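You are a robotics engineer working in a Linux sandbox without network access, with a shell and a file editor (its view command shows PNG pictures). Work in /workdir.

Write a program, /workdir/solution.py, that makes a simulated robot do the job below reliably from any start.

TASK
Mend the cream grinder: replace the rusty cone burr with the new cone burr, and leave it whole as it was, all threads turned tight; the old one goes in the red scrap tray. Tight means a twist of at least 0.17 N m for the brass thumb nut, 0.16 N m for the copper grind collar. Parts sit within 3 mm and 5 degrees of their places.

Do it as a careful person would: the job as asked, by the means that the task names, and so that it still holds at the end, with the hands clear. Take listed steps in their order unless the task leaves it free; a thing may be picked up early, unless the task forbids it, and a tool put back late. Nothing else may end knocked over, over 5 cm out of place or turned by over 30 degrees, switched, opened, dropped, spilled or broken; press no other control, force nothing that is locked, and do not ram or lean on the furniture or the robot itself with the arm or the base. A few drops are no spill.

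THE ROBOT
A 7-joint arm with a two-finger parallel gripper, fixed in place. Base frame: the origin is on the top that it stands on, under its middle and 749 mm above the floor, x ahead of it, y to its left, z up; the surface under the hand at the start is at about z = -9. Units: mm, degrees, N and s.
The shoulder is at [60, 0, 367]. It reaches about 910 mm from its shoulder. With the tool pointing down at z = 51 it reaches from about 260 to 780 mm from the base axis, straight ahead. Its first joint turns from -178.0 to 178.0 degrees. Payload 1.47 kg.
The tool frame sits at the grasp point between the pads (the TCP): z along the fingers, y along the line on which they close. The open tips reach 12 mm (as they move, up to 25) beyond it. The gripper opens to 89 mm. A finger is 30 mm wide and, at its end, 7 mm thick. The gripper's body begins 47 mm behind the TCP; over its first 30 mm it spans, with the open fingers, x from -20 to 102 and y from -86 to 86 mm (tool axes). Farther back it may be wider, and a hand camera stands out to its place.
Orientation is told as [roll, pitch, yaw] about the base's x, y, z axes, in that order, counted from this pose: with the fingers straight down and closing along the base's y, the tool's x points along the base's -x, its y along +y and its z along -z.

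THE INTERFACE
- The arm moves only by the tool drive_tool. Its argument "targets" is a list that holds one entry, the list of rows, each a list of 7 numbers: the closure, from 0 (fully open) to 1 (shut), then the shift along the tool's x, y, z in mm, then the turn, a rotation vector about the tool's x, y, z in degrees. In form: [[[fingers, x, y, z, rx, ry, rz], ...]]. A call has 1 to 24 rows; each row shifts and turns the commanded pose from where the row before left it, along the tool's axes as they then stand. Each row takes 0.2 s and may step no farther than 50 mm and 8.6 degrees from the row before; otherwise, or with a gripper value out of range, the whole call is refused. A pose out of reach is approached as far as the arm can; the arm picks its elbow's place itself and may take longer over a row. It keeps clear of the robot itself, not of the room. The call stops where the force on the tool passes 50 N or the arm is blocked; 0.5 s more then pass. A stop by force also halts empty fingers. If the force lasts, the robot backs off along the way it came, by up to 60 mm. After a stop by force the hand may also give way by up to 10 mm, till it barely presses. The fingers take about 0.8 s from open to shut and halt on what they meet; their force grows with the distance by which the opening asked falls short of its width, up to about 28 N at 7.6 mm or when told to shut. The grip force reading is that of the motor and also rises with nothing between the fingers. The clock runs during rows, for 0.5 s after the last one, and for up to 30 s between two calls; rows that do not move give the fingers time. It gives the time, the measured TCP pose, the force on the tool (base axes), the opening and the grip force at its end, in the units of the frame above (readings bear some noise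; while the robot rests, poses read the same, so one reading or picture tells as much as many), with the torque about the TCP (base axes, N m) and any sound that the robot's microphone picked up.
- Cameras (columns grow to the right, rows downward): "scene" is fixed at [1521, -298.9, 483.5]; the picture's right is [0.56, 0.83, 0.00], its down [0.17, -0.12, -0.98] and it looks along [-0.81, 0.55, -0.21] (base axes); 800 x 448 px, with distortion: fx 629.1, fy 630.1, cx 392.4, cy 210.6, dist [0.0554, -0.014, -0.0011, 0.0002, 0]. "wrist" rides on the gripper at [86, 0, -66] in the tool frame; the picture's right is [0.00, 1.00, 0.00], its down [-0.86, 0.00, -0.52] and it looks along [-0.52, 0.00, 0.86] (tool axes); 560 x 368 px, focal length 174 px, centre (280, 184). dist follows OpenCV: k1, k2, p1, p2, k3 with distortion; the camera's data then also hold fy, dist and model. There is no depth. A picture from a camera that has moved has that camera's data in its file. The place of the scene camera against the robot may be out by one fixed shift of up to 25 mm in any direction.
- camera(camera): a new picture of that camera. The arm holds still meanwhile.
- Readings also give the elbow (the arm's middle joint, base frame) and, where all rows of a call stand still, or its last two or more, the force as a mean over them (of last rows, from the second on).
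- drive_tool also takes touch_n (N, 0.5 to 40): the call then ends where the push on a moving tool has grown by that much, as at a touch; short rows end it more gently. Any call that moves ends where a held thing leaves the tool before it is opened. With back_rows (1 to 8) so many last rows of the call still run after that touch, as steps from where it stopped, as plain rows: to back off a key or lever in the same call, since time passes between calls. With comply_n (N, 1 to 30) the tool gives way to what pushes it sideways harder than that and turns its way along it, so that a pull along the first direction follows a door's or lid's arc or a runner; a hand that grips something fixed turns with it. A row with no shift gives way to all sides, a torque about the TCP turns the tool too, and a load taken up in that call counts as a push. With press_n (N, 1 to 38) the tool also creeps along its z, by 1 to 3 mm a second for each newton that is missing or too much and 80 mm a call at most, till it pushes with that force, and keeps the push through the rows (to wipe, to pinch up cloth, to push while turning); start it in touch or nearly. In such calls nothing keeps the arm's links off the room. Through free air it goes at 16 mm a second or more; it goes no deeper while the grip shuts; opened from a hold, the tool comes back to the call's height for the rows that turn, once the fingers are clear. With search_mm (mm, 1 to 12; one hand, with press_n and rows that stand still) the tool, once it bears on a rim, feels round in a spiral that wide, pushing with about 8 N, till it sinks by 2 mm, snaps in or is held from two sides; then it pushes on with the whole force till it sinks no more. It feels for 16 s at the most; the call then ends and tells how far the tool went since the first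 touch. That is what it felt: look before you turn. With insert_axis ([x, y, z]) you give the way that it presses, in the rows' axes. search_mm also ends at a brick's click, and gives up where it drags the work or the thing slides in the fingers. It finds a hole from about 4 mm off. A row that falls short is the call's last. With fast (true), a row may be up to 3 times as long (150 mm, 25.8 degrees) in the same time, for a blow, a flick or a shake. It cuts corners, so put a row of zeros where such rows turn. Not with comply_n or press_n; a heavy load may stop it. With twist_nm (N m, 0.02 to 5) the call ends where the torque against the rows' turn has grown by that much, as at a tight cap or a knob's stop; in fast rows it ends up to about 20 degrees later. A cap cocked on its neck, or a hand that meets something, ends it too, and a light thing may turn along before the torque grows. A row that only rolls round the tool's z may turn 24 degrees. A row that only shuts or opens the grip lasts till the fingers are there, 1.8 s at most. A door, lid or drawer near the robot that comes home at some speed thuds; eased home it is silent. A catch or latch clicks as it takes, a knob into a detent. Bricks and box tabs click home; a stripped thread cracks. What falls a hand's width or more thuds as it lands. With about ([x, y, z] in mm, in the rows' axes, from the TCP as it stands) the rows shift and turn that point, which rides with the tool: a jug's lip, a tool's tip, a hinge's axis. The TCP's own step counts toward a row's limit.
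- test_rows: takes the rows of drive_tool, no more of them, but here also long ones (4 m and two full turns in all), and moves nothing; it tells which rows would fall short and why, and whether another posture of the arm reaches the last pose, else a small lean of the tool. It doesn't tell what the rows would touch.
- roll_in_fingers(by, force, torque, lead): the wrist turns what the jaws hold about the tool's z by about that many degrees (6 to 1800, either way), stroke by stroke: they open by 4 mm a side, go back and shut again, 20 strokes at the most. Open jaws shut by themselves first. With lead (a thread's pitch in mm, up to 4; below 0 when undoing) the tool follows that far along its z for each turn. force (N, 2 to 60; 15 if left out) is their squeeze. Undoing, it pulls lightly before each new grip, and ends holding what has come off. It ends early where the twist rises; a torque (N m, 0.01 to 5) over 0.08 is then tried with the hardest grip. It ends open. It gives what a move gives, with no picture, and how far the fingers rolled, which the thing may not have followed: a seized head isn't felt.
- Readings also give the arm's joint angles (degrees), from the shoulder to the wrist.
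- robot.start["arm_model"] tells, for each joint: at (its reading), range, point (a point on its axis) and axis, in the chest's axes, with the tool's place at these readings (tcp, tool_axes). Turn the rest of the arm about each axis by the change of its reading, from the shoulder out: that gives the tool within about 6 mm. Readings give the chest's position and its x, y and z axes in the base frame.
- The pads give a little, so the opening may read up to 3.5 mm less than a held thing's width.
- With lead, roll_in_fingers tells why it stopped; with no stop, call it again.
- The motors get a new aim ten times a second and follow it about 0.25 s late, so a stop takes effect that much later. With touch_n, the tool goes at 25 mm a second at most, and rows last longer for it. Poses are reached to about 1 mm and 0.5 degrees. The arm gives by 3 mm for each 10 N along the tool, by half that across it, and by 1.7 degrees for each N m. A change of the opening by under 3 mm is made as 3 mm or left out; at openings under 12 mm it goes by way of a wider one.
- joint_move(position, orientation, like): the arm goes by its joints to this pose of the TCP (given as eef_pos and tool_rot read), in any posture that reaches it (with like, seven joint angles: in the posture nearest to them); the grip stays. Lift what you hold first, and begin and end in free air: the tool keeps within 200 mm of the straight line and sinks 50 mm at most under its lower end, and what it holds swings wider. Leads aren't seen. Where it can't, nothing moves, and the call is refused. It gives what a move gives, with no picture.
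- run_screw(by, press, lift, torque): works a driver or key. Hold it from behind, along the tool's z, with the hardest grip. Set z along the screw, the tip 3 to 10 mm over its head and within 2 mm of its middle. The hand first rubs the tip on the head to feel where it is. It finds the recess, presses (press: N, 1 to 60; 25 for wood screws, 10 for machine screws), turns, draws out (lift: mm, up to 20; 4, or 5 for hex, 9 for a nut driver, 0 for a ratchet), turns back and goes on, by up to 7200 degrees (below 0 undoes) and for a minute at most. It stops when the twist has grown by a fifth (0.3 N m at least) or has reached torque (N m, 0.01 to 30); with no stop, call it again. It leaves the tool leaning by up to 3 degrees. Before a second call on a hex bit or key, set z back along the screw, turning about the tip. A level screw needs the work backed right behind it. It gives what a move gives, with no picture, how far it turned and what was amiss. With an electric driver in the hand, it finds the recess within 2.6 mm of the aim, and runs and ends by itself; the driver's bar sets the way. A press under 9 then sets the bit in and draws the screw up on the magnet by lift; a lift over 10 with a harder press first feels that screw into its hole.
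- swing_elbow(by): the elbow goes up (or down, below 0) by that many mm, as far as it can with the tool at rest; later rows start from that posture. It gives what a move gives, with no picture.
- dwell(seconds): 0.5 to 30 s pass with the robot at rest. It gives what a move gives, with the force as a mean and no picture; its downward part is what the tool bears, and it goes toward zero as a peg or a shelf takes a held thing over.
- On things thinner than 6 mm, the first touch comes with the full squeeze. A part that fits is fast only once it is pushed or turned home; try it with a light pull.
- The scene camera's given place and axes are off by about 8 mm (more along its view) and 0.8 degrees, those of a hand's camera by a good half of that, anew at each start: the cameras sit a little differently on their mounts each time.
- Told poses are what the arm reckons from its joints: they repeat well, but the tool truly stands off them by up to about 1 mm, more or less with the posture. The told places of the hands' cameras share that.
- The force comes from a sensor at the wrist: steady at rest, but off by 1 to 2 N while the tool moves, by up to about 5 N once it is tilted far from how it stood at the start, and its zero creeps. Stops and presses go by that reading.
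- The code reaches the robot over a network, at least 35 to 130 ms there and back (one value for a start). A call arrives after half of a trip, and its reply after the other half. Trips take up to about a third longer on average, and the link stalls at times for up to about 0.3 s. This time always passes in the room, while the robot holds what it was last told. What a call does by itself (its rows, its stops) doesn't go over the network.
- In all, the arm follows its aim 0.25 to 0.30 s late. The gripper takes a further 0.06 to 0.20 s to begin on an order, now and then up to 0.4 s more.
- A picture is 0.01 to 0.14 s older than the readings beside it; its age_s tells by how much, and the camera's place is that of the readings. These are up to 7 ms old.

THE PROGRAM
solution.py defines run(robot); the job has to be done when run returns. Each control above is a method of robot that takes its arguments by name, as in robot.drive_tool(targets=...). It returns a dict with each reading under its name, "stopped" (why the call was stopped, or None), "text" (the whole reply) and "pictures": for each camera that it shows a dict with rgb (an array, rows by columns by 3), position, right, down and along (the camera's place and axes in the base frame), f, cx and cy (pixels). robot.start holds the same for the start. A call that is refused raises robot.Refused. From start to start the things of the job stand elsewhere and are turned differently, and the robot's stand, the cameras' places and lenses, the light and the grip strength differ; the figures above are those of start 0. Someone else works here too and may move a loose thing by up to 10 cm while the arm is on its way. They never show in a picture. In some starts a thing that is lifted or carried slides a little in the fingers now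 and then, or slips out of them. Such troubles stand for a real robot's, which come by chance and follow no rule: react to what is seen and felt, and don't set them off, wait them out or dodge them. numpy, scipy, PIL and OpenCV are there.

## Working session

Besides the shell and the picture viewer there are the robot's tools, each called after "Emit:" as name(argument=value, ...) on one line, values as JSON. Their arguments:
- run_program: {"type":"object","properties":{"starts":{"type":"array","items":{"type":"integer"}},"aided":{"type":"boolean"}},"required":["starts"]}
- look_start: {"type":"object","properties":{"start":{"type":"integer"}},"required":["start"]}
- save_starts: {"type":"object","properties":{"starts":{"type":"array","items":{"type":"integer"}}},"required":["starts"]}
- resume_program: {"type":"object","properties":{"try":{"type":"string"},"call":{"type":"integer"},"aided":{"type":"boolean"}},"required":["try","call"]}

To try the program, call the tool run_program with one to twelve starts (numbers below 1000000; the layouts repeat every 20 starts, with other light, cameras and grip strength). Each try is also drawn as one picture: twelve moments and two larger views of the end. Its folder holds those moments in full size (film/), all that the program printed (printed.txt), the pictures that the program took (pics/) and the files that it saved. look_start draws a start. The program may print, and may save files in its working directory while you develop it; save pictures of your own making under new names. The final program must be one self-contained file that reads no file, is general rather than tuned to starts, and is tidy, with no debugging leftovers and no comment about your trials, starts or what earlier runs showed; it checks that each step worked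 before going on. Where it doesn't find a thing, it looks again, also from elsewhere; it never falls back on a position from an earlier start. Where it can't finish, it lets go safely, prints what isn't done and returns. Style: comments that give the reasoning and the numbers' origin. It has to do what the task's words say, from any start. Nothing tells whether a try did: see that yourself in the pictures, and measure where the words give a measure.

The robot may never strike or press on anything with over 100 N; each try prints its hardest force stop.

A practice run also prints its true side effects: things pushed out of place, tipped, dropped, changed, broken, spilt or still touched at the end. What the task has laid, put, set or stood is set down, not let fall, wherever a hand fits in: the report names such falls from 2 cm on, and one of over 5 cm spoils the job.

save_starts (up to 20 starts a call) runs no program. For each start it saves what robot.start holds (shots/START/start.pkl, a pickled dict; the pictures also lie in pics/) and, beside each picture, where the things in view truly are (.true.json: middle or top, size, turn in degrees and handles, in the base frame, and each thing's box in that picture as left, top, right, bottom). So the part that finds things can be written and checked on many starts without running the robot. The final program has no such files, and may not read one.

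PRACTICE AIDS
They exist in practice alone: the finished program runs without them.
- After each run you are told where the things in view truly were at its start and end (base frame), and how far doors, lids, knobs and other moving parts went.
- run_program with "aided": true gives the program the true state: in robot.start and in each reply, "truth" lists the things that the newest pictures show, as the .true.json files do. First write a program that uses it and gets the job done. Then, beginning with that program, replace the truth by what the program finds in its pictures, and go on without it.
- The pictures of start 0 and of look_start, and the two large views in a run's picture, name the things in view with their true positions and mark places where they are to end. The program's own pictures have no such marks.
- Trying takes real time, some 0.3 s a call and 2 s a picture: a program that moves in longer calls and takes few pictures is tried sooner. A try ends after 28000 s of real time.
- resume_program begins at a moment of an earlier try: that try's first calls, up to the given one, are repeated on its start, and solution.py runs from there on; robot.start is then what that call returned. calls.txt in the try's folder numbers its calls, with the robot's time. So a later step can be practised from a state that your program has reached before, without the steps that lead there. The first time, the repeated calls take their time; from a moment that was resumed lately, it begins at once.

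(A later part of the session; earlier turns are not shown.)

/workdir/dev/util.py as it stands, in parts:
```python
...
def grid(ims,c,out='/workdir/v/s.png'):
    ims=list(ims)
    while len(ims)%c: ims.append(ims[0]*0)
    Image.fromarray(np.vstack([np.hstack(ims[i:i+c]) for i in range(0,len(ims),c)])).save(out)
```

View /workdir/v/s.png

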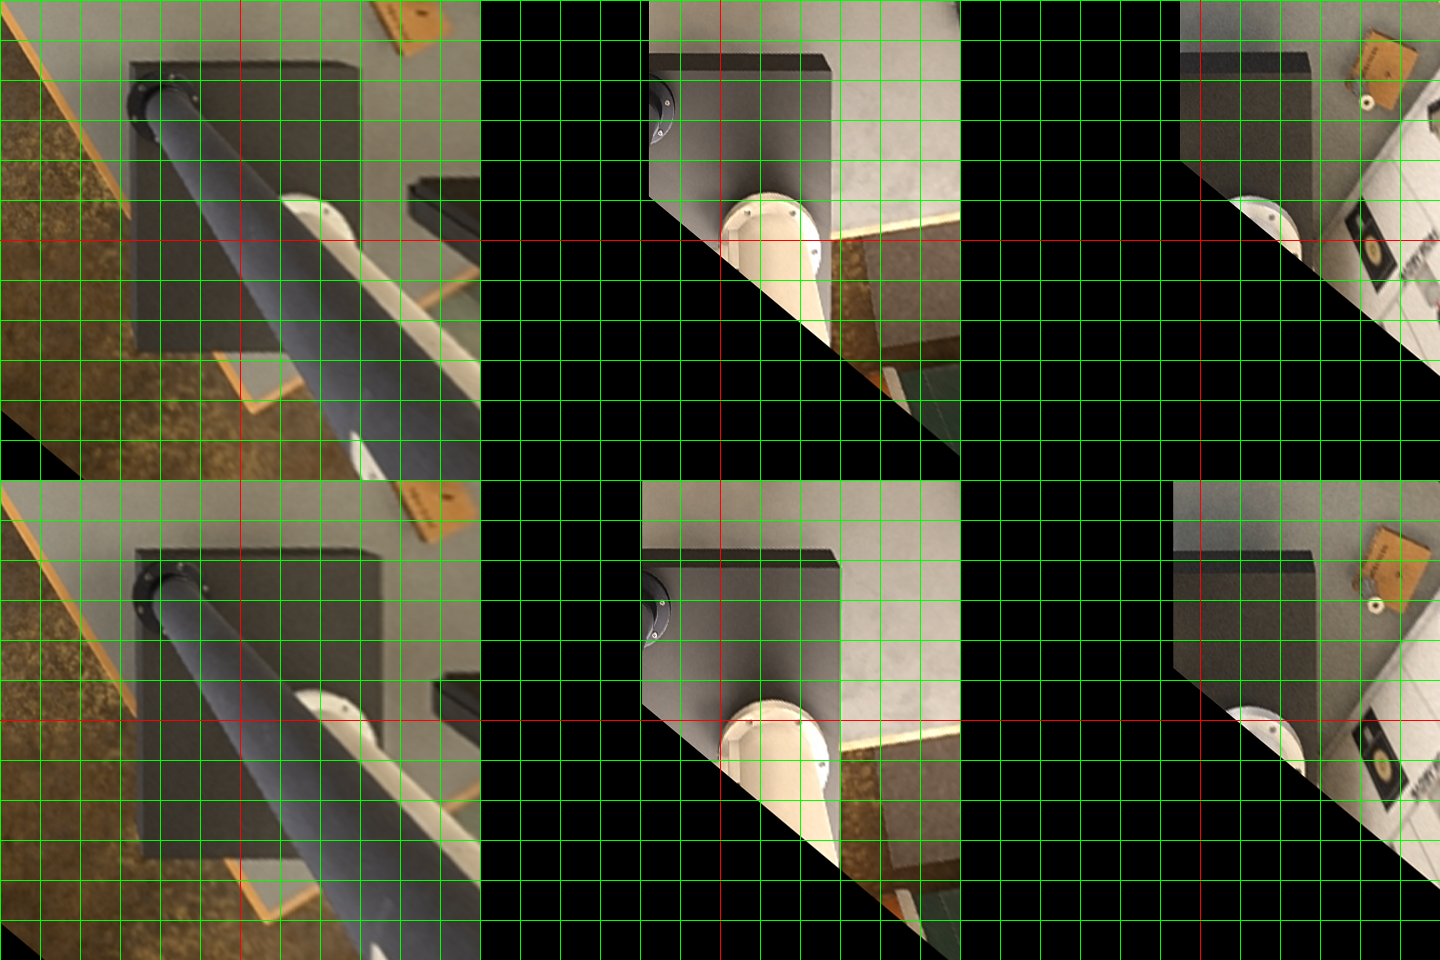

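```bash
mkdir -p /workdir/dev/src; cd /workdir/dev/src; cat > 00_head.py <<'EOF'
"""Replace the cone burr of the cream grinder.

The grinder is a stack of round parts on one upright axis. They come off from
the top, are stood on bare table, and go back in the leaflet's order. Every
part is measured with the hand camera before it is gripped and again in the
fingers, so a part that has been moved or has slipped is dealt with as it is.

Units are mm, degrees, N and N m. Sizes of parts and of the hand were measured
in pictures and by touch; all places and heights are found anew at run time.
"""
import re
from dataclasses import dataclass

import cv2
import numpy as np
from scipy import ndimage
from scipy.optimize import least_squares
from scipy.spatial.transform import Rotation

EX, EY, UP = np.eye(3)


class Trouble(Exception):
    """A step did not work out; the message says which."""


def unit(v):
    v = np.asarray(v, float)
    return v / np.maximum(np.linalg.norm(v, axis=-1, keepdims=True), 1e-9)


def rot(vector):
    """Matrix of a rotation vector given in degrees."""
    return cv2.Rodrigues(np.radians(np.asarray(vector, float)))[0]


def rotvec(matrix):
    return Rotation.from_matrix(matrix).as_rotvec(degrees=True)


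def wrap(angle, period=360.0):
    return (angle + period / 2) % period - period / 2


def compass(angle):
    """Level unit vector(s) at this angle from the base's x axis."""
    a = np.radians(angle)
    return np.stack([np.cos(a), np.sin(a), np.zeros_like(a)], -1)


def bearing(v):
    return float(np.degrees(np.arctan2(v[1], v[0])))


def angle_between(a, b):
    return float(np.degrees(np.arccos(np.clip(unit(a) @ unit(b), -1, 1))))


def swing(a, b):
    """Rotation vector of the shortest turn from direction a to direction b."""
    return unit(np.cross(a, b)) * angle_between(a, b)


def at_height(p, z):
    return np.array([p[0], p[1], z], float)


def level_distance(a, b):
    return np.linalg.norm(np.asarray(a)[..., :2] - np.asarray(b)[..., :2], axis=-1)


def lattice(*axes):
    """All combinations of the given coordinates, one to a row."""
    return np.stack(np.meshgrid(*axes, indexing="ij"), -1).reshape(-1, len(axes)).astype(float)


EOF
cat > 10_arm.py <<'EOF'
# ---------------------------------------------------------------- the arm

FINGERS_DOWN = np.diag([-1.0, 1.0, -1.0])
SHOULDER = np.array([60.0, 0.0, 367.0])
FULL_OPENING = 89.0
MAX_ROWS = 24
ROW_SHIFT, ROW_TURN, ROW_ROLL = 45.0, 8.4, 23.5  # just inside drive_tool's limits


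def tip_reach(opening):
    """How far the tips stand beyond the TCP: the fingers swing forward as they shut."""
    return float(np.interp(opening, [0, 20, 36, 58, 75, 89], [24.3, 25.3, 24.5, 21.6, 17.5, 12.2]))


def azimuth(p):
    return bearing(p - SHOULDER)


def hand(heading, lean=(0, 0, 0)):
    """Tool axes: fingers down with the camera on the side `heading`, then leant over."""
    return rot(lean) @ rot(UP * (heading + 180)) @ FINGERS_DOWN


def heading_and_lean(axes):
    lean = swing(-UP, axes[:, 2])
    return bearing(rot(-lean) @ axes[:, 0]), lean


def outward_lean(p, angle):
    """The lean that points the fingers away from the robot, which lengthens its reach."""
    return np.cross(compass(azimuth(p)), UP) * angle


def hand_points(opening):
    """Points on the hull of fingers, body, camera and flange, in the tool's frame."""
    tip, half = tip_reach(opening), opening / 2
    points = []
    for back, thick in ((0, 7), (11, 7), (13, 14), (28, 14), (44, 15), (56, 26), (70, 42), (95, 42)):
        across = [side * (half + t) for side in (-1, 1) for t in (0, thick / 2, thick)]
        points.append(lattice(np.linspace(-15, 15, 5), across, [tip - back]))
    for z, depth, width in ((-47, 20, 52), (-77, 22, 58), (-105, 34, 55), (-130, 38, 45)):
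        points.append(lattice([-depth, 0, depth], np.linspace(-width, width, 7), [z]))
    points.append(lattice([68, 86, 104], [-18, 0, 18], [-46, -66, -88]))
    points += [45 * compass(np.arange(0, 360, 30)) + UP * z for z in (-155, -190, -225, -260)]
    return np.vstack(points)


class Kinematics:
    """The arm's chain, to foresee its reach and where its links will be."""

    def __init__(self, model, chest):
        self.zero = np.array(model["at"])
        self.low, self.high = np.array(model["range"]).T
        self.points = np.array(model["point"]) + chest
        self.axes = np.array(model["axis"])
        self.tcp = np.array(model["tcp"]) + chest
        self.tool = np.array(model["tool_axes"]).T

    def forward(self, q):
        turn, shift = np.eye(3), np.zeros(3)
        points, axes = [], []
        for point, axis, change in zip(self.points, self.axes, q - self.zero):
            points.append(turn @ point + shift)
            axes.append(turn @ axis)
            turn = turn @ rot(axis * change)
            shift = points[-1] - turn @ point
        return turn @ self.tcp + shift, turn @ self.tool, np.array(points), np.array(axes)

    def solve(self, p, axes, q):
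        """Joint angles near q that reach the pose with a little to spare, or None."""
        spare = np.array([3, 3, 3, 3, 3, 3, 4.0])
        # The elbow is straight at about 23 degrees, and is not to come near that.
        low = np.maximum(self.low + spare, [-999, -999, -999, 33, -999, -999, -999])
        for _ in range(30):
            now, now_axes, points, joint_axes = self.forward(q)
            error = np.r_[(p - now) / 300, np.radians(rotvec(axes @ now_axes.T))]
            if np.linalg.norm(error) < 0.006:
                return q
            jacobian = np.vstack([np.cross(joint_axes, now - points).T / 300, joint_axes.T])
            step = jacobian.T @ np.linalg.solve(jacobian @ jacobian.T + 1e-3 * np.eye(6), error)
            step = np.degrees(step) / max(1, np.abs(step).max() / 0.5)
            q = np.clip(q + step, low, self.high - spare)
        return None

    def elbow_up(self, p, axes):
        """The plain posture for a pose: elbow up, in the plane through shoulder and wrist."""
        toward = azimuth(p - 250 * axes[:, 2])
        roll = np.clip(wrap(toward - heading_and_lean(axes)[0]), -165, 165)
        return self.solve(p, axes, np.array([toward, 25, 0, 105, 0, 60, roll], float))

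    def link_points(self, q):
        """Points along the middle of the upper arm and the forearm."""
        joints = self.forward(q)[2]
        return np.vstack([np.linspace(joints[1], joints[3], 5)[3:],
                          np.linspace(joints[3], joints[5], 12)])


class Arm:
    """Moves given as poses in the base frame, on top of drive_tool's relative rows."""

    def __init__(self, robot):
        self.robot = robot
        self.read(robot.start)
        self.chain = Kinematics(robot.start["arm_model"], robot.start["chest position"])
        self.aim, self.aim_axes = self.p, self.axes  # the commanded pose
        self.closure = float(np.clip(1 - self.opening / FULL_OPENING, 0, 1))

    def read(self, reply):
        self.p = np.array(reply["eef_pos"], float)
        self.axes = Rotation.from_euler("xyz", reply["tool_rot"], degrees=True).as_matrix() @ FINGERS_DOWN
        self.q = np.array(reply["joint angles"], float)
        self.force = np.array(reply.get("mean force", reply["ft_force"]), float)
        self.twist = reply["torque"][2]
        self.opening = reply["opening"]
        self.squeeze = reply["gripper_force"]
        self.stopped = reply["stopped"]

    def drive(self, steps, **guards):
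        """Run steps (shift, turn) in the tool's axes. True if they ran to their end."""
        for first in range(0, len(steps), MAX_ROWS):
            batch = np.array(steps[first:first + MAX_ROWS], float)
            rows = [[self.closure, *step] for step in batch.tolist()]
            self.read(self.robot.drive_tool(targets=[rows], **guards))
            self.follow_aim(batch)
            if self.stopped:
                return False
        return True

    def follow_aim(self, steps):
        """Keep track of the commanded pose, from which the next rows will start."""
        halted = re.search(r"row (\d+)", self.stopped or "")
        last = int(halted.group(1)) if halted else None
        for number, step in enumerate(steps[:last], 1):
            shift, share = self.aim_axes @ step[:3], 1.0
            if number == last:
                share = (self.p - self.aim) @ shift / max(shift @ shift, 1e-6)
            self.aim = self.aim + share * shift
            self.aim_axes = self.aim_axes @ rot(np.clip(share, 0, 1) * step[3:])
        reset = self.stopped and "row's line" not in self.stopped
        if reset or np.linalg.norm(self.aim - self.p) > 10:
            self.aim, self.aim_axes = self.p, self.axes

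    def settle(self):
        """In free air the tool is at its aim, give or take half a millimetre of scatter."""
        gap = self.p - self.aim
        self.aim = self.aim + gap * (1.0 if np.linalg.norm(gap) > 1.6 else 0.35)
        gap = rotvec(self.axes @ self.aim_axes.T)
        self.aim_axes = rot(gap * (1.0 if np.linalg.norm(gap) > 0.9 else 0.25)) @ self.aim_axes

    def through(self, poses, pace=ROW_SHIFT, rest=0, **guards):
        """Go straight from pose to pose, `pace` mm a row, then stand for `rest` rows."""
        steps, p, axes = [], self.aim, self.aim_axes
        for goal, goal_axes in poses:
            shift, turn = goal - p, rotvec(axes.T @ goal_axes)
            count = int(max(np.linalg.norm(shift) / pace, np.linalg.norm(turn) / ROW_TURN)) + 1
            for _ in range(count):
                steps.append(np.r_[axes.T @ shift, turn] / count)
                axes = axes @ rot(turn / count)
            p = goal
        return self.drive(steps + [np.zeros(6)] * rest, **guards)

    def move(self, p, axes=None, **options):
        return self.through([(p, self.aim_axes if axes is None else axes)], **options)

    def roll(self, angle, pitch=0.0, pace=ROW_ROLL, rest=0, **guards):
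        """Turn about the tool's z (clockwise from above is positive), following a thread."""
        count = int(abs(angle) / pace) + 1
        step = np.array([0, 0, pitch * angle / 360, 0, 0, angle]) / count
        return self.drive([step] * count + [np.zeros(6)] * rest, **guards)

    def set_opening(self, opening):
        """Have the fingers go to this opening during the next move."""
        self.closure = float(np.clip(1 - opening / FULL_OPENING, 0, 1))

    def fingers(self, opening):
        self.set_opening(opening)
        return self.drive([np.zeros(6)])

    def swing_to(self, p, axes):
        """Go by the joints into the plain posture. The tool sags on the way: use it high up."""
        posture = self.chain.elbow_up(p, axes)
        if posture is None:
            raise Trouble("a pose is out of the arm's reach")
        angles = Rotation.from_matrix(axes @ FINGERS_DOWN).as_euler("xyz", degrees=True)
        self.read(self.robot.joint_move(position=p.tolist(), orientation=angles.tolist(),
                                        like=posture.tolist()))
        self.aim, self.aim_axes = p, axes
        self.settle()


class HeightMap:
    """The top of whatever stands on the table, on a grid about the robot."""

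    CELL, HALF = 4.0, 1200.0

    def __init__(self, table):
        ticks = np.arange(-self.HALF, self.HALF, self.CELL)
        self.x, self.y = np.meshgrid(ticks, ticks)
        self.top = np.full(self.x.shape, table, np.float32)

    def local(self, centre, yaw):
        """The cells' coordinates in a frame at `centre`, turned by `yaw`."""
        (c, s, _), dx, dy = compass(yaw), self.x - centre[0], self.y - centre[1]
        return c * dx + s * dy, c * dy - s * dx

    def add(self, cells, top):
        self.top = np.where(cells, np.maximum(self.top, top), self.top).astype(np.float32)

    def add_box(self, centre, yaw, size, top):
        u, v = self.local(centre, yaw)
        self.add((abs(u) < size[0] / 2) & (abs(v) < size[1] / 2), top)

    def add_post(self, centre, radius, top):
        self.add(np.hypot(self.x - centre[0], self.y - centre[1]) < radius, top)

    def widened(self, by):
        size = 2 * int(round(by / self.CELL)) + 1
        return cv2.dilate(self.top, cv2.getStructuringElement(cv2.MORPH_ELLIPSE, (size, size)))

    def lookup(self, grid, points):
        cells = np.rint((points[..., :2] + self.HALF) / self.CELL).astype(int).clip(0, len(grid) - 1)
        return grid[cells[..., 1], cells[..., 0]]


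class Planner:
    """Checks poses and finds ways for the hand and the arm's links over a height map."""

    LINK_RADIUS = 52.0
    WRIST_BACK = 247.0  # from the TCP back to the wrist's middle

    def __init__(self, arm, heights):
        self.arm, self.heights = arm, heights
        self.tight = heights.widened(4)
        self.roomy = heights.widened(16)
        self.for_links = heights.widened(40)

    def headroom(self, grid, points):
        return float((points[..., 2] - self.heights.lookup(grid, points)).min())

    def links_clear(self, q):
        return self.headroom(self.for_links, self.arm.chain.link_points(q)) > self.LINK_RADIUS

    def allows(self, p, axes, hull, margin=0.0):
        """Whether the arm can stand at this pose with `hull` (tool frame) clear of everything."""
        if self.headroom(self.roomy if margin else self.tight, p + hull @ axes.T) < margin:
            return False
        q = self.arm.chain.elbow_up(p, axes)
        return q is not None and self.links_clear(q)

    def within_reach(self, p, axes):
        """The point p, drawn in or pushed out as far as the wrist needs at that height."""
        wrist = p - self.WRIST_BACK * axes[:, 2] - SHOULDER
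        out = np.hypot(wrist[0], wrist[1])
        # Upper arm and forearm span 640 mm; the wrist's own offset adds or takes the rest.
        farthest = np.sqrt(max(640.0 ** 2 - wrist[2] ** 2, 0)) + 50 * -axes[2, 2]
        return p + at_height(wrist, 0) / out * (np.clip(out, 260, farthest) - out)

    def arch(self, goal, goal_axes, height):
        """Poses up to `height`, round the shoulder to above the goal, and down to it."""
        start, start_axes = self.arm.aim, self.arm.aim_axes
        ends = []
        for p, axes in ((start, start_axes), (goal, goal_axes)):
            heading, lean = heading_and_lean(axes)
            top = self.within_reach(at_height(p, height), axes) if height > p[2] + 1 else p
            # The last joint cannot pass the side that faces the robot, so the
            # heading is counted from the outward direction and never wrapped.
            toward = azimuth(top - self.WRIST_BACK * axes[:, 2])
            roll = wrap(heading - toward)
            if not ends:
                roll = wrap(roll + self.arm.q[6]) - self.arm.q[6]
            ends.append(np.r_[azimuth(top), level_distance(top, SHOULDER), top[2], toward + roll, lean])
        change = ends[1] - ends[0]
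        length = np.linalg.norm([np.radians(change[0]) * max(ends[0][1], ends[1][1]), *change[1:3]])
        count = int(max(length / ROW_SHIFT, 1.05 * np.linalg.norm(change[3:]) / ROW_TURN)) + 2
        poses = [(at_height(SHOULDER + s[1] * compass(s[0]), s[2]), hand(s[3], s[4:]))
                 for s in np.linspace(*ends, count)]
        if np.linalg.norm(poses[0][0] - start) < 1:
            poses = poses[1:]
        if np.linalg.norm(poses[-1][0] - goal) > 1e-3:
            poses.append((goal, goal_axes))
        return poses

    def passable(self, poses, hull):
        start, goal = self.arm.aim, poses[-1][0]
        p, checks = start, []
        for next_p, axes in poses:
            count = int(np.linalg.norm(next_p - p) / 20) + 2
            checks += [(between, axes) for between in np.linspace(p, next_p, count)[1:]]
            p = next_p
        first, last = start + hull @ self.arm.aim_axes.T, goal + hull @ poses[-1][1].T
        # Near its ends a way may be as tight as the ends themselves are.
        least = min(0, self.headroom(self.tight, first), self.headroom(self.tight, last)) - 0.1
        for p, axes in checks:
            points = p + hull @ axes.T
            if min(abs(points - first).max(), abs(points - last).max()) < 45:
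                if self.headroom(self.tight, points) < least:
                    return False
            elif self.headroom(self.roomy, points) < 14:
                return False
        q = self.arm.q
        for p, axes in checks[1::2] + checks[-1:]:
            q = self.arm.chain.solve(p, axes, q)
            if q is None or not self.links_clear(q):
                return False
        return True

    def route(self, goal, goal_axes, hull):
        """The lowest clear way to a pose, or None."""
        for height in np.arange(min(self.arm.aim[2], goal[2]), 480, 30):
            poses = self.arch(goal, goal_axes, height)
            if self.passable(poses, hull):
                return poses
        return None


EOF
cd ..; cat > e7.py <<'EOF'
import pickle,time
def run(robot):
    arm=Arm(robot); T={}; n=[0]; log=open('log.txt','w')
    def note(o):
        for t in o.get('truth',[]):
            if 'centre' in t: T[t['name']]=t
    note(robot.start)
    def pic(tag):
        o=robot.camera(camera='wrist'); note(o); P=o['pictures']['wrist']; P.update(p=arm.p,R=arm.axes,opening=arm.opening,truth=dict(T),q=arm.q); n[0]+=1
        pickle.dump(P,open(f'p{n[0]:03d}_{tag}.pkl','wb')); print(tag,arm.p,arm.q,arm.stopped,np.round(arm.p-arm.aim,1),np.round(arm.chain.forward(arm.q)[0]-arm.p,1),file=log,flush=True)
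    g=np.array(T['bellows lid']['centre']); z0=T['cream grinder']['foot_top_z'][0]; az=azimuth(g)
    h0=np.sign(-arm.q[6])*120
    arm.swing_to(at_height(g,z0+400),hand(az+h0)); pic('high')
    arm.roll(h0,rest=1); pic('high'); arm.roll(h0,rest=1); pic('high')
    top=at_height(g,z0+255)
    for h,tilt,off in ((-h0,(0,-18,0),(45,0,75)),(-h0*.5,(20,0,0),(10,25,65)),(0,(0,20,0),(0,0,55)),(h0*.5,(-20,0,0),(45,-30,65)),(h0,(0,0,0),(0,0,45)),(0,(0,0,0),(70,0,50))):
        arm.roll(wrap(heading_and_lean(arm.aim_axes)[0]-az-h)) if not any(tilt) and h==0 else None
        R=hand(az+h)@rot(tilt); arm.move(top-R@np.array(off),R,rest=1); pic('cal')
    H=HeightMap(z0); G=T['cream grinder']
    H.add_box(G['centre'],G['yaw'],(116,162),z0+25);H.add_box(g,G['yaw'],(100,100),z0+142);H.add_box(G['centre'],G['yaw'],(40,130),z0+125);H.add_post(g,31,z0+270)
    H.add_box((0,45),0,(280,350),105);H.add_post((60,0),70,430);H.add_post((-100,170),45,2000)
    L=T['grinder leaflet']; u,v=H.local(L['centre'],L['yaw']); H.add((abs(u)<212)&(abs(v)<99),z0+np.minimum(265,(v+101)*2))
    b=np.array(T['new cone burr']['centre']); H.add_post(b,20,b[2]+20)
    pl=Planner(arm,H); hull=hand_points(89); ab=azimuth(b)
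    for h,zs in ((0,(170,210,260)),(-120,(70,110,150)),(-40,(70,110,150)),(40,(70,110,150)),(120,(70,110,150))):
        t0=time.time(); way=None
        for zt in zs:
          for dh in (0,-20,20):
            for lean in (0,12,24,36,-12,-24):
                R=hand(ab+h+dh,outward_lean(b,lean)); p=b-R@np.array([25,0,zt])
                if pl.allows(p,R,hull,15):
                    way=pl.route(p,R,hull)
                    if way: break
            if way: break
          if way: break
        print('look',h,dh,zt,lean,way and len(way),round(time.time()-t0,2),file=log,flush=True)
        if way: arm.through(way,rest=1); arm.settle(); pic('burr')
EOF
cat src/00_head.py src/10_arm.py e7.py > ../solution.py; cat src/00_head.py src/10_arm.py > core.py; python3 -c "
from util import *; from core import *
np.set_printoptions(precision=1,suppress=True)
s=start(4); K=Kinematics(s['arm_model'],s['chest position'])
for q in ([30.8, 2.2, -5.2, 112.4, 0.2, 65.5, 0.1],[26.3, 74.6, -7.8, 47.2, 8.4, 58.7, 83.9],[24.4, 63.6, -8.2, 21.6, 7.4, 94.9, 82.3]):
    p,R,P,A=K.forward(np.array(q)); print(p,heading_and_lean(R),np.linalg.norm(P[5]-P[1]),P[3],P[5])
for lean in (-30,-15,0,15,30,45,60,75):
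  for z in (40,150,300):
    ok=[r for r in range(100,950,10) if K.elbow_up(np.array([60+r,0,z]),hand(0,outward_lean(np.array([500,0,0]),lean))) is not None]
    print(lean,z,ok[0],ok[-1],len(ok)-(ok[-1]-ok[0])//10-1,end=' | ')
  print()
"
```

```text
[495.3 209.4 338.6] (25.427790720645334, array([-0. ,  0.1,  0. ])) 462.4208626069144 [117.   28.6 657.6] [427.  176.9 585.6]
[709.6 271.9  34.7] (-64.07923627482683, array([-0.3, -0.1,  0. ])) 634.4215198813172 [328.7 125.  394.4] [637.8 247.7 281.6]
[702.  270.4 310.2] (-60.91394697783287, array([ 0.1, -0.1,  0. ])) 648.7832435675289 [323.1 111.3 450.5] [630.9 242.4 556.9]
-30 40 100 580 0 | -30 150 100 580 0 | -30 300 100 560 0 | 
-15 40 150 650 0 | -15 150 160 650 0 | -15 300 100 620 0 | 
0 40 210 710 0 | 0 150 230 720 0 | 0 300 100 690 0 | 
15 40 240 770 0 | 15 150 290 780 0 | 15 300 130 760 0 | 
30 40 210 810 0 | 30 150 340 830 0 | 30 300 300 820 0 | 
45 40 100 840 -21 | 45 150 350 860 0 | 45 300 370 870 0 | 
60 40 200 840 -21 | 60 150 380 870 0 | 60 300 400 890 0 | 
75 40 100 810 -36 | 75 150 510 860 0 | 75 300 390 900 0 | 
```

```bash
cd /workdir && ls && ls dev dev/src runs && cat dev/src/00_head.py dev/src/10_arm.py
```

```text
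dev
pics
runs
shots
solution.py
start0
v
dev:
base.py
core.py
e1.py
e2.py
e3.py
e4.py
e5.py
e6.py
e7.py
sheet.py
src
util.py

dev/src:
00_head.py
10_arm.py

runs:
002_start4
003_start4
004_start4
005_start4
006_start4
007_start24
007_start4
007_start44
"""Replace the cone burr of the cream grinder.

The grinder is a stack of round parts on one upright axis. They come off from
the top, are stood on bare table, and go back in the leaflet's order. Every
part is measured with the hand camera before it is gripped and again in the
fingers, so a part that has been moved or has slipped is dealt with as it is.

Units are mm, degrees, N and N m. Sizes of parts and of the hand were measured
in pictures and by touch; all places and heights are found anew at run time.
"""
import re
from dataclasses import dataclass

import cv2
import numpy as np
from scipy import ndimage
from scipy.optimize import least_squares
from scipy.spatial.transform import Rotation

EX, EY, UP = np.eye(3)


class Trouble(Exception):
    """A step did not work out; the message says which."""


def unit(v):
    v = np.asarray(v, float)
    return v / np.maximum(np.linalg.norm(v, axis=-1, keepdims=True), 1e-9)


def rot(vector):
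    """Matrix of a rotation vector given in degrees."""
    return cv2.Rodrigues(np.radians(np.asarray(vector, float)))[0]


def rotvec(matrix):
    return Rotation.from_matrix(matrix).as_rotvec(degrees=True)


def wrap(angle, period=360.0):
    return (angle + period / 2) % period - period / 2


def compass(angle):
    """Level unit vector(s) at this angle from the base's x axis."""
    a = np.radians(angle)
    return np.stack([np.cos(a), np.sin(a), np.zeros_like(a)], -1)


def bearing(v):
    return float(np.degrees(np.arctan2(v[1], v[0])))


def angle_between(a, b):
    return float(np.degrees(np.arccos(np.clip(unit(a) @ unit(b), -1, 1))))


def swing(a, b):
    """Rotation vector of the shortest turn from direction a to direction b."""
    return unit(np.cross(a, b)) * angle_between(a, b)


def at_height(p, z):
    return np.array([p[0], p[1], z], float)


def level_distance(a, b):
    return np.linalg.norm(np.asarray(a)[..., :2] - np.asarray(b)[..., :2], axis=-1)


def lattice(*axes):
    """All combinations of the given coordinates, one to a row."""
    return np.stack(np.meshgrid(*axes, indexing="ij"), -1).reshape(-1, len(axes)).astype(float)


# ---------------------------------------------------------------- the arm

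FINGERS_DOWN = np.diag([-1.0, 1.0, -1.0])
SHOULDER = np.array([60.0, 0.0, 367.0])
FULL_OPENING = 89.0
MAX_ROWS = 24
ROW_SHIFT, ROW_TURN, ROW_ROLL = 45.0, 8.4, 23.5  # just inside drive_tool's limits


def tip_reach(opening):
    """How far the tips stand beyond the TCP: the fingers swing forward as they shut."""
    return float(np.interp(opening, [0, 20, 36, 58, 75, 89], [24.3, 25.3, 24.5, 21.6, 17.5, 12.2]))


def azimuth(p):
    return bearing(p - SHOULDER)


def hand(heading, lean=(0, 0, 0)):
    """Tool axes: fingers down with the camera on the side `heading`, then leant over."""
    return rot(lean) @ rot(UP * (heading + 180)) @ FINGERS_DOWN


def heading_and_lean(axes):
    lean = swing(-UP, axes[:, 2])
    return bearing(rot(-lean) @ axes[:, 0]), lean


def outward_lean(p, angle):
    """The lean that points the fingers away from the robot, which lengthens its reach."""
    return np.cross(compass(azimuth(p)), UP) * angle


def hand_points(opening):
    """Points on the hull of fingers, body, camera and flange, in the tool's frame."""
    tip, half = tip_reach(opening), opening / 2
    points = []
    for back, thick in ((0, 7), (11, 7), (13, 14), (28, 14), (44, 15), (56, 26), (70, 42), (95, 42)):
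        across = [side * (half + t) for side in (-1, 1) for t in (0, thick / 2, thick)]
        points.append(lattice(np.linspace(-15, 15, 5), across, [tip - back]))
    for z, depth, width in ((-47, 20, 52), (-77, 22, 58), (-105, 34, 55), (-130, 38, 45)):
        points.append(lattice([-depth, 0, depth], np.linspace(-width, width, 7), [z]))
    points.append(lattice([68, 86, 104], [-18, 0, 18], [-46, -66, -88]))
    points += [45 * compass(np.arange(0, 360, 30)) + UP * z for z in (-155, -190, -225, -260)]
    return np.vstack(points)


class Kinematics:
    """The arm's chain, to foresee its reach and where its links will be."""

    def __init__(self, model, chest):
        self.zero = np.array(model["at"])
        self.low, self.high = np.array(model["range"]).T
        self.points = np.array(model["point"]) + chest
        self.axes = np.array(model["axis"])
        self.tcp = np.array(model["tcp"]) + chest
        self.tool = np.array(model["tool_axes"]).T

    def forward(self, q):
        turn, shift = np.eye(3), np.zeros(3)
        points, axes = [], []
        for point, axis, change in zip(self.points, self.axes, q - self.zero):
            points.append(turn @ point + shift)
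            axes.append(turn @ axis)
            turn = turn @ rot(axis * change)
            shift = points[-1] - turn @ point
        return turn @ self.tcp + shift, turn @ self.tool, np.array(points), np.array(axes)

    def solve(self, p, axes, q):
        """Joint angles near q that reach the pose with a little to spare, or None."""
        spare = np.array([3, 3, 3, 3, 3, 3, 4.0])
        # The elbow is straight at about 23 degrees, and is not to come near that.
        low = np.maximum(self.low + spare, [-999, -999, -999, 33, -999, -999, -999])
        for _ in range(30):
            now, now_axes, points, joint_axes = self.forward(q)
            error = np.r_[(p - now) / 300, np.radians(rotvec(axes @ now_axes.T))]
            if np.linalg.norm(error) < 0.006:
                return q
            jacobian = np.vstack([np.cross(joint_axes, now - points).T / 300, joint_axes.T])
            step = jacobian.T @ np.linalg.solve(jacobian @ jacobian.T + 1e-3 * np.eye(6), error)
            step = np.degrees(step) / max(1, np.abs(step).max() / 0.5)
            q = np.clip(q + step, low, self.high - spare)
        return None

    def elbow_up(self, p, axes):
        """The plain posture for a pose: elbow up, in the plane through shoulder and wrist."""
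        toward = azimuth(p - 250 * axes[:, 2])
        roll = np.clip(wrap(toward - heading_and_lean(axes)[0]), -165, 165)
        return self.solve(p, axes, np.array([toward, 25, 0, 105, 0, 60, roll], float))

    def link_points(self, q):
        """Points along the middle of the upper arm and the forearm."""
        joints = self.forward(q)[2]
        return np.vstack([np.linspace(joints[1], joints[3], 5)[3:],
                          np.linspace(joints[3], joints[5], 12)])


class Arm:
    """Moves given as poses in the base frame, on top of drive_tool's relative rows."""

    def __init__(self, robot):
        self.robot = robot
        self.read(robot.start)
        self.chain = Kinematics(robot.start["arm_model"], robot.start["chest position"])
        self.aim, self.aim_axes = self.p, self.axes  # the commanded pose
        self.closure = float(np.clip(1 - self.opening / FULL_OPENING, 0, 1))

    def read(self, reply):
        self.p = np.array(reply["eef_pos"], float)
        self.axes = Rotation.from_euler("xyz", reply["tool_rot"], degrees=True).as_matrix() @ FINGERS_DOWN
        self.q = np.array(reply["joint angles"], float)
        self.force = np.array(reply.get("mean force", reply["ft_force"]), float)
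        self.twist = reply["torque"][2]
        self.opening = reply["opening"]
        self.squeeze = reply["gripper_force"]
        self.stopped = reply["stopped"]

    def drive(self, steps, **guards):
        """Run steps (shift, turn) in the tool's axes. True if they ran to their end."""
        for first in range(0, len(steps), MAX_ROWS):
            batch = np.array(steps[first:first + MAX_ROWS], float)
            rows = [[self.closure, *step] for step in batch.tolist()]
            self.read(self.robot.drive_tool(targets=[rows], **guards))
            self.follow_aim(batch)
            if self.stopped:
                return False
        return True

    def follow_aim(self, steps):
        """Keep track of the commanded pose, from which the next rows will start."""
        halted = re.search(r"row (\d+)", self.stopped or "")
        last = int(halted.group(1)) if halted else None
        for number, step in enumerate(steps[:last], 1):
            shift, share = self.aim_axes @ step[:3], 1.0
            if number == last:
                share = (self.p - self.aim) @ shift / max(shift @ shift, 1e-6)
            self.aim = self.aim + share * shift
            self.aim_axes = self.aim_axes @ rot(np.clip(share, 0, 1) * step[3:])
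        reset = self.stopped and "row's line" not in self.stopped
        if reset or np.linalg.norm(self.aim - self.p) > 10:
            self.aim, self.aim_axes = self.p, self.axes

    def settle(self):
        """In free air the tool is at its aim, give or take half a millimetre of scatter."""
        gap = self.p - self.aim
        self.aim = self.aim + gap * (1.0 if np.linalg.norm(gap) > 1.6 else 0.35)
        gap = rotvec(self.axes @ self.aim_axes.T)
        self.aim_axes = rot(gap * (1.0 if np.linalg.norm(gap) > 0.9 else 0.25)) @ self.aim_axes

    def through(self, poses, pace=ROW_SHIFT, rest=0, **guards):
        """Go straight from pose to pose, `pace` mm a row, then stand for `rest` rows."""
        steps, p, axes = [], self.aim, self.aim_axes
        for goal, goal_axes in poses:
            shift, turn = goal - p, rotvec(axes.T @ goal_axes)
            count = int(max(np.linalg.norm(shift) / pace, np.linalg.norm(turn) / ROW_TURN)) + 1
            for _ in range(count):
                steps.append(np.r_[axes.T @ shift, turn] / count)
                axes = axes @ rot(turn / count)
            p = goal
        return self.drive(steps + [np.zeros(6)] * rest, **guards)

    def move(self, p, axes=None, **options):
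        return self.through([(p, self.aim_axes if axes is None else axes)], **options)

    def roll(self, angle, pitch=0.0, pace=ROW_ROLL, rest=0, **guards):
        """Turn about the tool's z (clockwise from above is positive), following a thread."""
        count = int(abs(angle) / pace) + 1
        step = np.array([0, 0, pitch * angle / 360, 0, 0, angle]) / count
        return self.drive([step] * count + [np.zeros(6)] * rest, **guards)

    def set_opening(self, opening):
        """Have the fingers go to this opening during the next move."""
        self.closure = float(np.clip(1 - opening / FULL_OPENING, 0, 1))

    def fingers(self, opening):
        self.set_opening(opening)
        return self.drive([np.zeros(6)])

    def swing_to(self, p, axes):
        """Go by the joints into the plain posture. The tool sags on the way: use it high up."""
        posture = self.chain.elbow_up(p, axes)
        if posture is None:
            raise Trouble("a pose is out of the arm's reach")
        angles = Rotation.from_matrix(axes @ FINGERS_DOWN).as_euler("xyz", degrees=True)
        self.read(self.robot.joint_move(position=p.tolist(), orientation=angles.tolist(),
                                        like=posture.tolist()))
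        self.aim, self.aim_axes = p, axes
        self.settle()


class HeightMap:
    """The top of whatever stands on the table, on a grid about the robot."""

    CELL, HALF = 4.0, 1200.0

    def __init__(self, table):
        ticks = np.arange(-self.HALF, self.HALF, self.CELL)
        self.x, self.y = np.meshgrid(ticks, ticks)
        self.top = np.full(self.x.shape, table, np.float32)

    def local(self, centre, yaw):
        """The cells' coordinates in a frame at `centre`, turned by `yaw`."""
        (c, s, _), dx, dy = compass(yaw), self.x - centre[0], self.y - centre[1]
        return c * dx + s * dy, c * dy - s * dx

    def add(self, cells, top):
        self.top = np.where(cells, np.maximum(self.top, top), self.top).astype(np.float32)

    def add_box(self, centre, yaw, size, top):
        u, v = self.local(centre, yaw)
        self.add((abs(u) < size[0] / 2) & (abs(v) < size[1] / 2), top)

    def add_post(self, centre, radius, top):
        self.add(np.hypot(self.x - centre[0], self.y - centre[1]) < radius, top)

    def widened(self, by):
        size = 2 * int(round(by / self.CELL)) + 1
        return cv2.dilate(self.top, cv2.getStructuringElement(cv2.MORPH_ELLIPSE, (size, size)))

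    def lookup(self, grid, points):
        cells = np.rint((points[..., :2] + self.HALF) / self.CELL).astype(int).clip(0, len(grid) - 1)
        return grid[cells[..., 1], cells[..., 0]]


class Planner:
    """Checks poses and finds ways for the hand and the arm's links over a height map."""

    LINK_RADIUS = 52.0
    WRIST_BACK = 247.0  # from the TCP back to the wrist's middle

    def __init__(self, arm, heights):
        self.arm, self.heights = arm, heights
        self.tight = heights.widened(4)
        self.roomy = heights.widened(16)
        self.for_links = heights.widened(40)

    def headroom(self, grid, points):
        return float((points[..., 2] - self.heights.lookup(grid, points)).min())

    def links_clear(self, q):
        return self.headroom(self.for_links, self.arm.chain.link_points(q)) > self.LINK_RADIUS

    def allows(self, p, axes, hull, margin=0.0):
        """Whether the arm can stand at this pose with `hull` (tool frame) clear of everything."""
        if self.headroom(self.roomy if margin else self.tight, p + hull @ axes.T) < margin:
            return False
        q = self.arm.chain.elbow_up(p, axes)
        return q is not None and self.links_clear(q)

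    def within_reach(self, p, axes):
        """The point p, drawn in or pushed out as far as the wrist needs at that height."""
        wrist = p - self.WRIST_BACK * axes[:, 2] - SHOULDER
        out = np.hypot(wrist[0], wrist[1])
        # Upper arm and forearm span 640 mm; the wrist's own offset adds or takes the rest.
        farthest = np.sqrt(max(640.0 ** 2 - wrist[2] ** 2, 0)) + 50 * -axes[2, 2]
        return p + at_height(wrist, 0) / out * (np.clip(out, 260, farthest) - out)

    def arch(self, goal, goal_axes, height):
        """Poses up to `height`, round the shoulder to above the goal, and down to it."""
        start, start_axes = self.arm.aim, self.arm.aim_axes
        ends = []
        for p, axes in ((start, start_axes), (goal, goal_axes)):
            heading, lean = heading_and_lean(axes)
            top = self.within_reach(at_height(p, height), axes) if height > p[2] + 1 else p
            # The last joint cannot pass the side that faces the robot, so the
            # heading is counted from the outward direction and never wrapped.
            toward = azimuth(top - self.WRIST_BACK * axes[:, 2])
            roll = wrap(heading - toward)
            if not ends:
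                roll = wrap(roll + self.arm.q[6]) - self.arm.q[6]
            ends.append(np.r_[azimuth(top), level_distance(top, SHOULDER), top[2], toward + roll, lean])
        change = ends[1] - ends[0]
        length = np.linalg.norm([np.radians(change[0]) * max(ends[0][1], ends[1][1]), *change[1:3]])
        count = int(max(length / ROW_SHIFT, 1.05 * np.linalg.norm(change[3:]) / ROW_TURN)) + 2
        poses = [(at_height(SHOULDER + s[1] * compass(s[0]), s[2]), hand(s[3], s[4:]))
                 for s in np.linspace(*ends, count)]
        if np.linalg.norm(poses[0][0] - start) < 1:
            poses = poses[1:]
        if np.linalg.norm(poses[-1][0] - goal) > 1e-3:
            poses.append((goal, goal_axes))
        return poses

    def passable(self, poses, hull):
        start, goal = self.arm.aim, poses[-1][0]
        p, checks = start, []
        for next_p, axes in poses:
            count = int(np.linalg.norm(next_p - p) / 20) + 2
            checks += [(between, axes) for between in np.linspace(p, next_p, count)[1:]]
            p = next_p
        first, last = start + hull @ self.arm.aim_axes.T, goal + hull @ poses[-1][1].T
        # Near its ends a way may be as tight as the ends themselves are.
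        least = min(0, self.headroom(self.tight, first), self.headroom(self.tight, last)) - 0.1
        for p, axes in checks:
            points = p + hull @ axes.T
            if min(abs(points - first).max(), abs(points - last).max()) < 45:
                if self.headroom(self.tight, points) < least:
                    return False
            elif self.headroom(self.roomy, points) < 14:
                return False
        q = self.arm.q
        for p, axes in checks[1::2] + checks[-1:]:
            q = self.arm.chain.solve(p, axes, q)
            if q is None or not self.links_clear(q):
                return False
        return True

    def route(self, goal, goal_axes, hull):
        """The lowest clear way to a pose, or None."""
        for height in np.arange(min(self.arm.aim[2], goal[2]), 480, 30):
            poses = self.arch(goal, goal_axes, height)
            if self.passable(poses, hull):
                return poses
        return None
```

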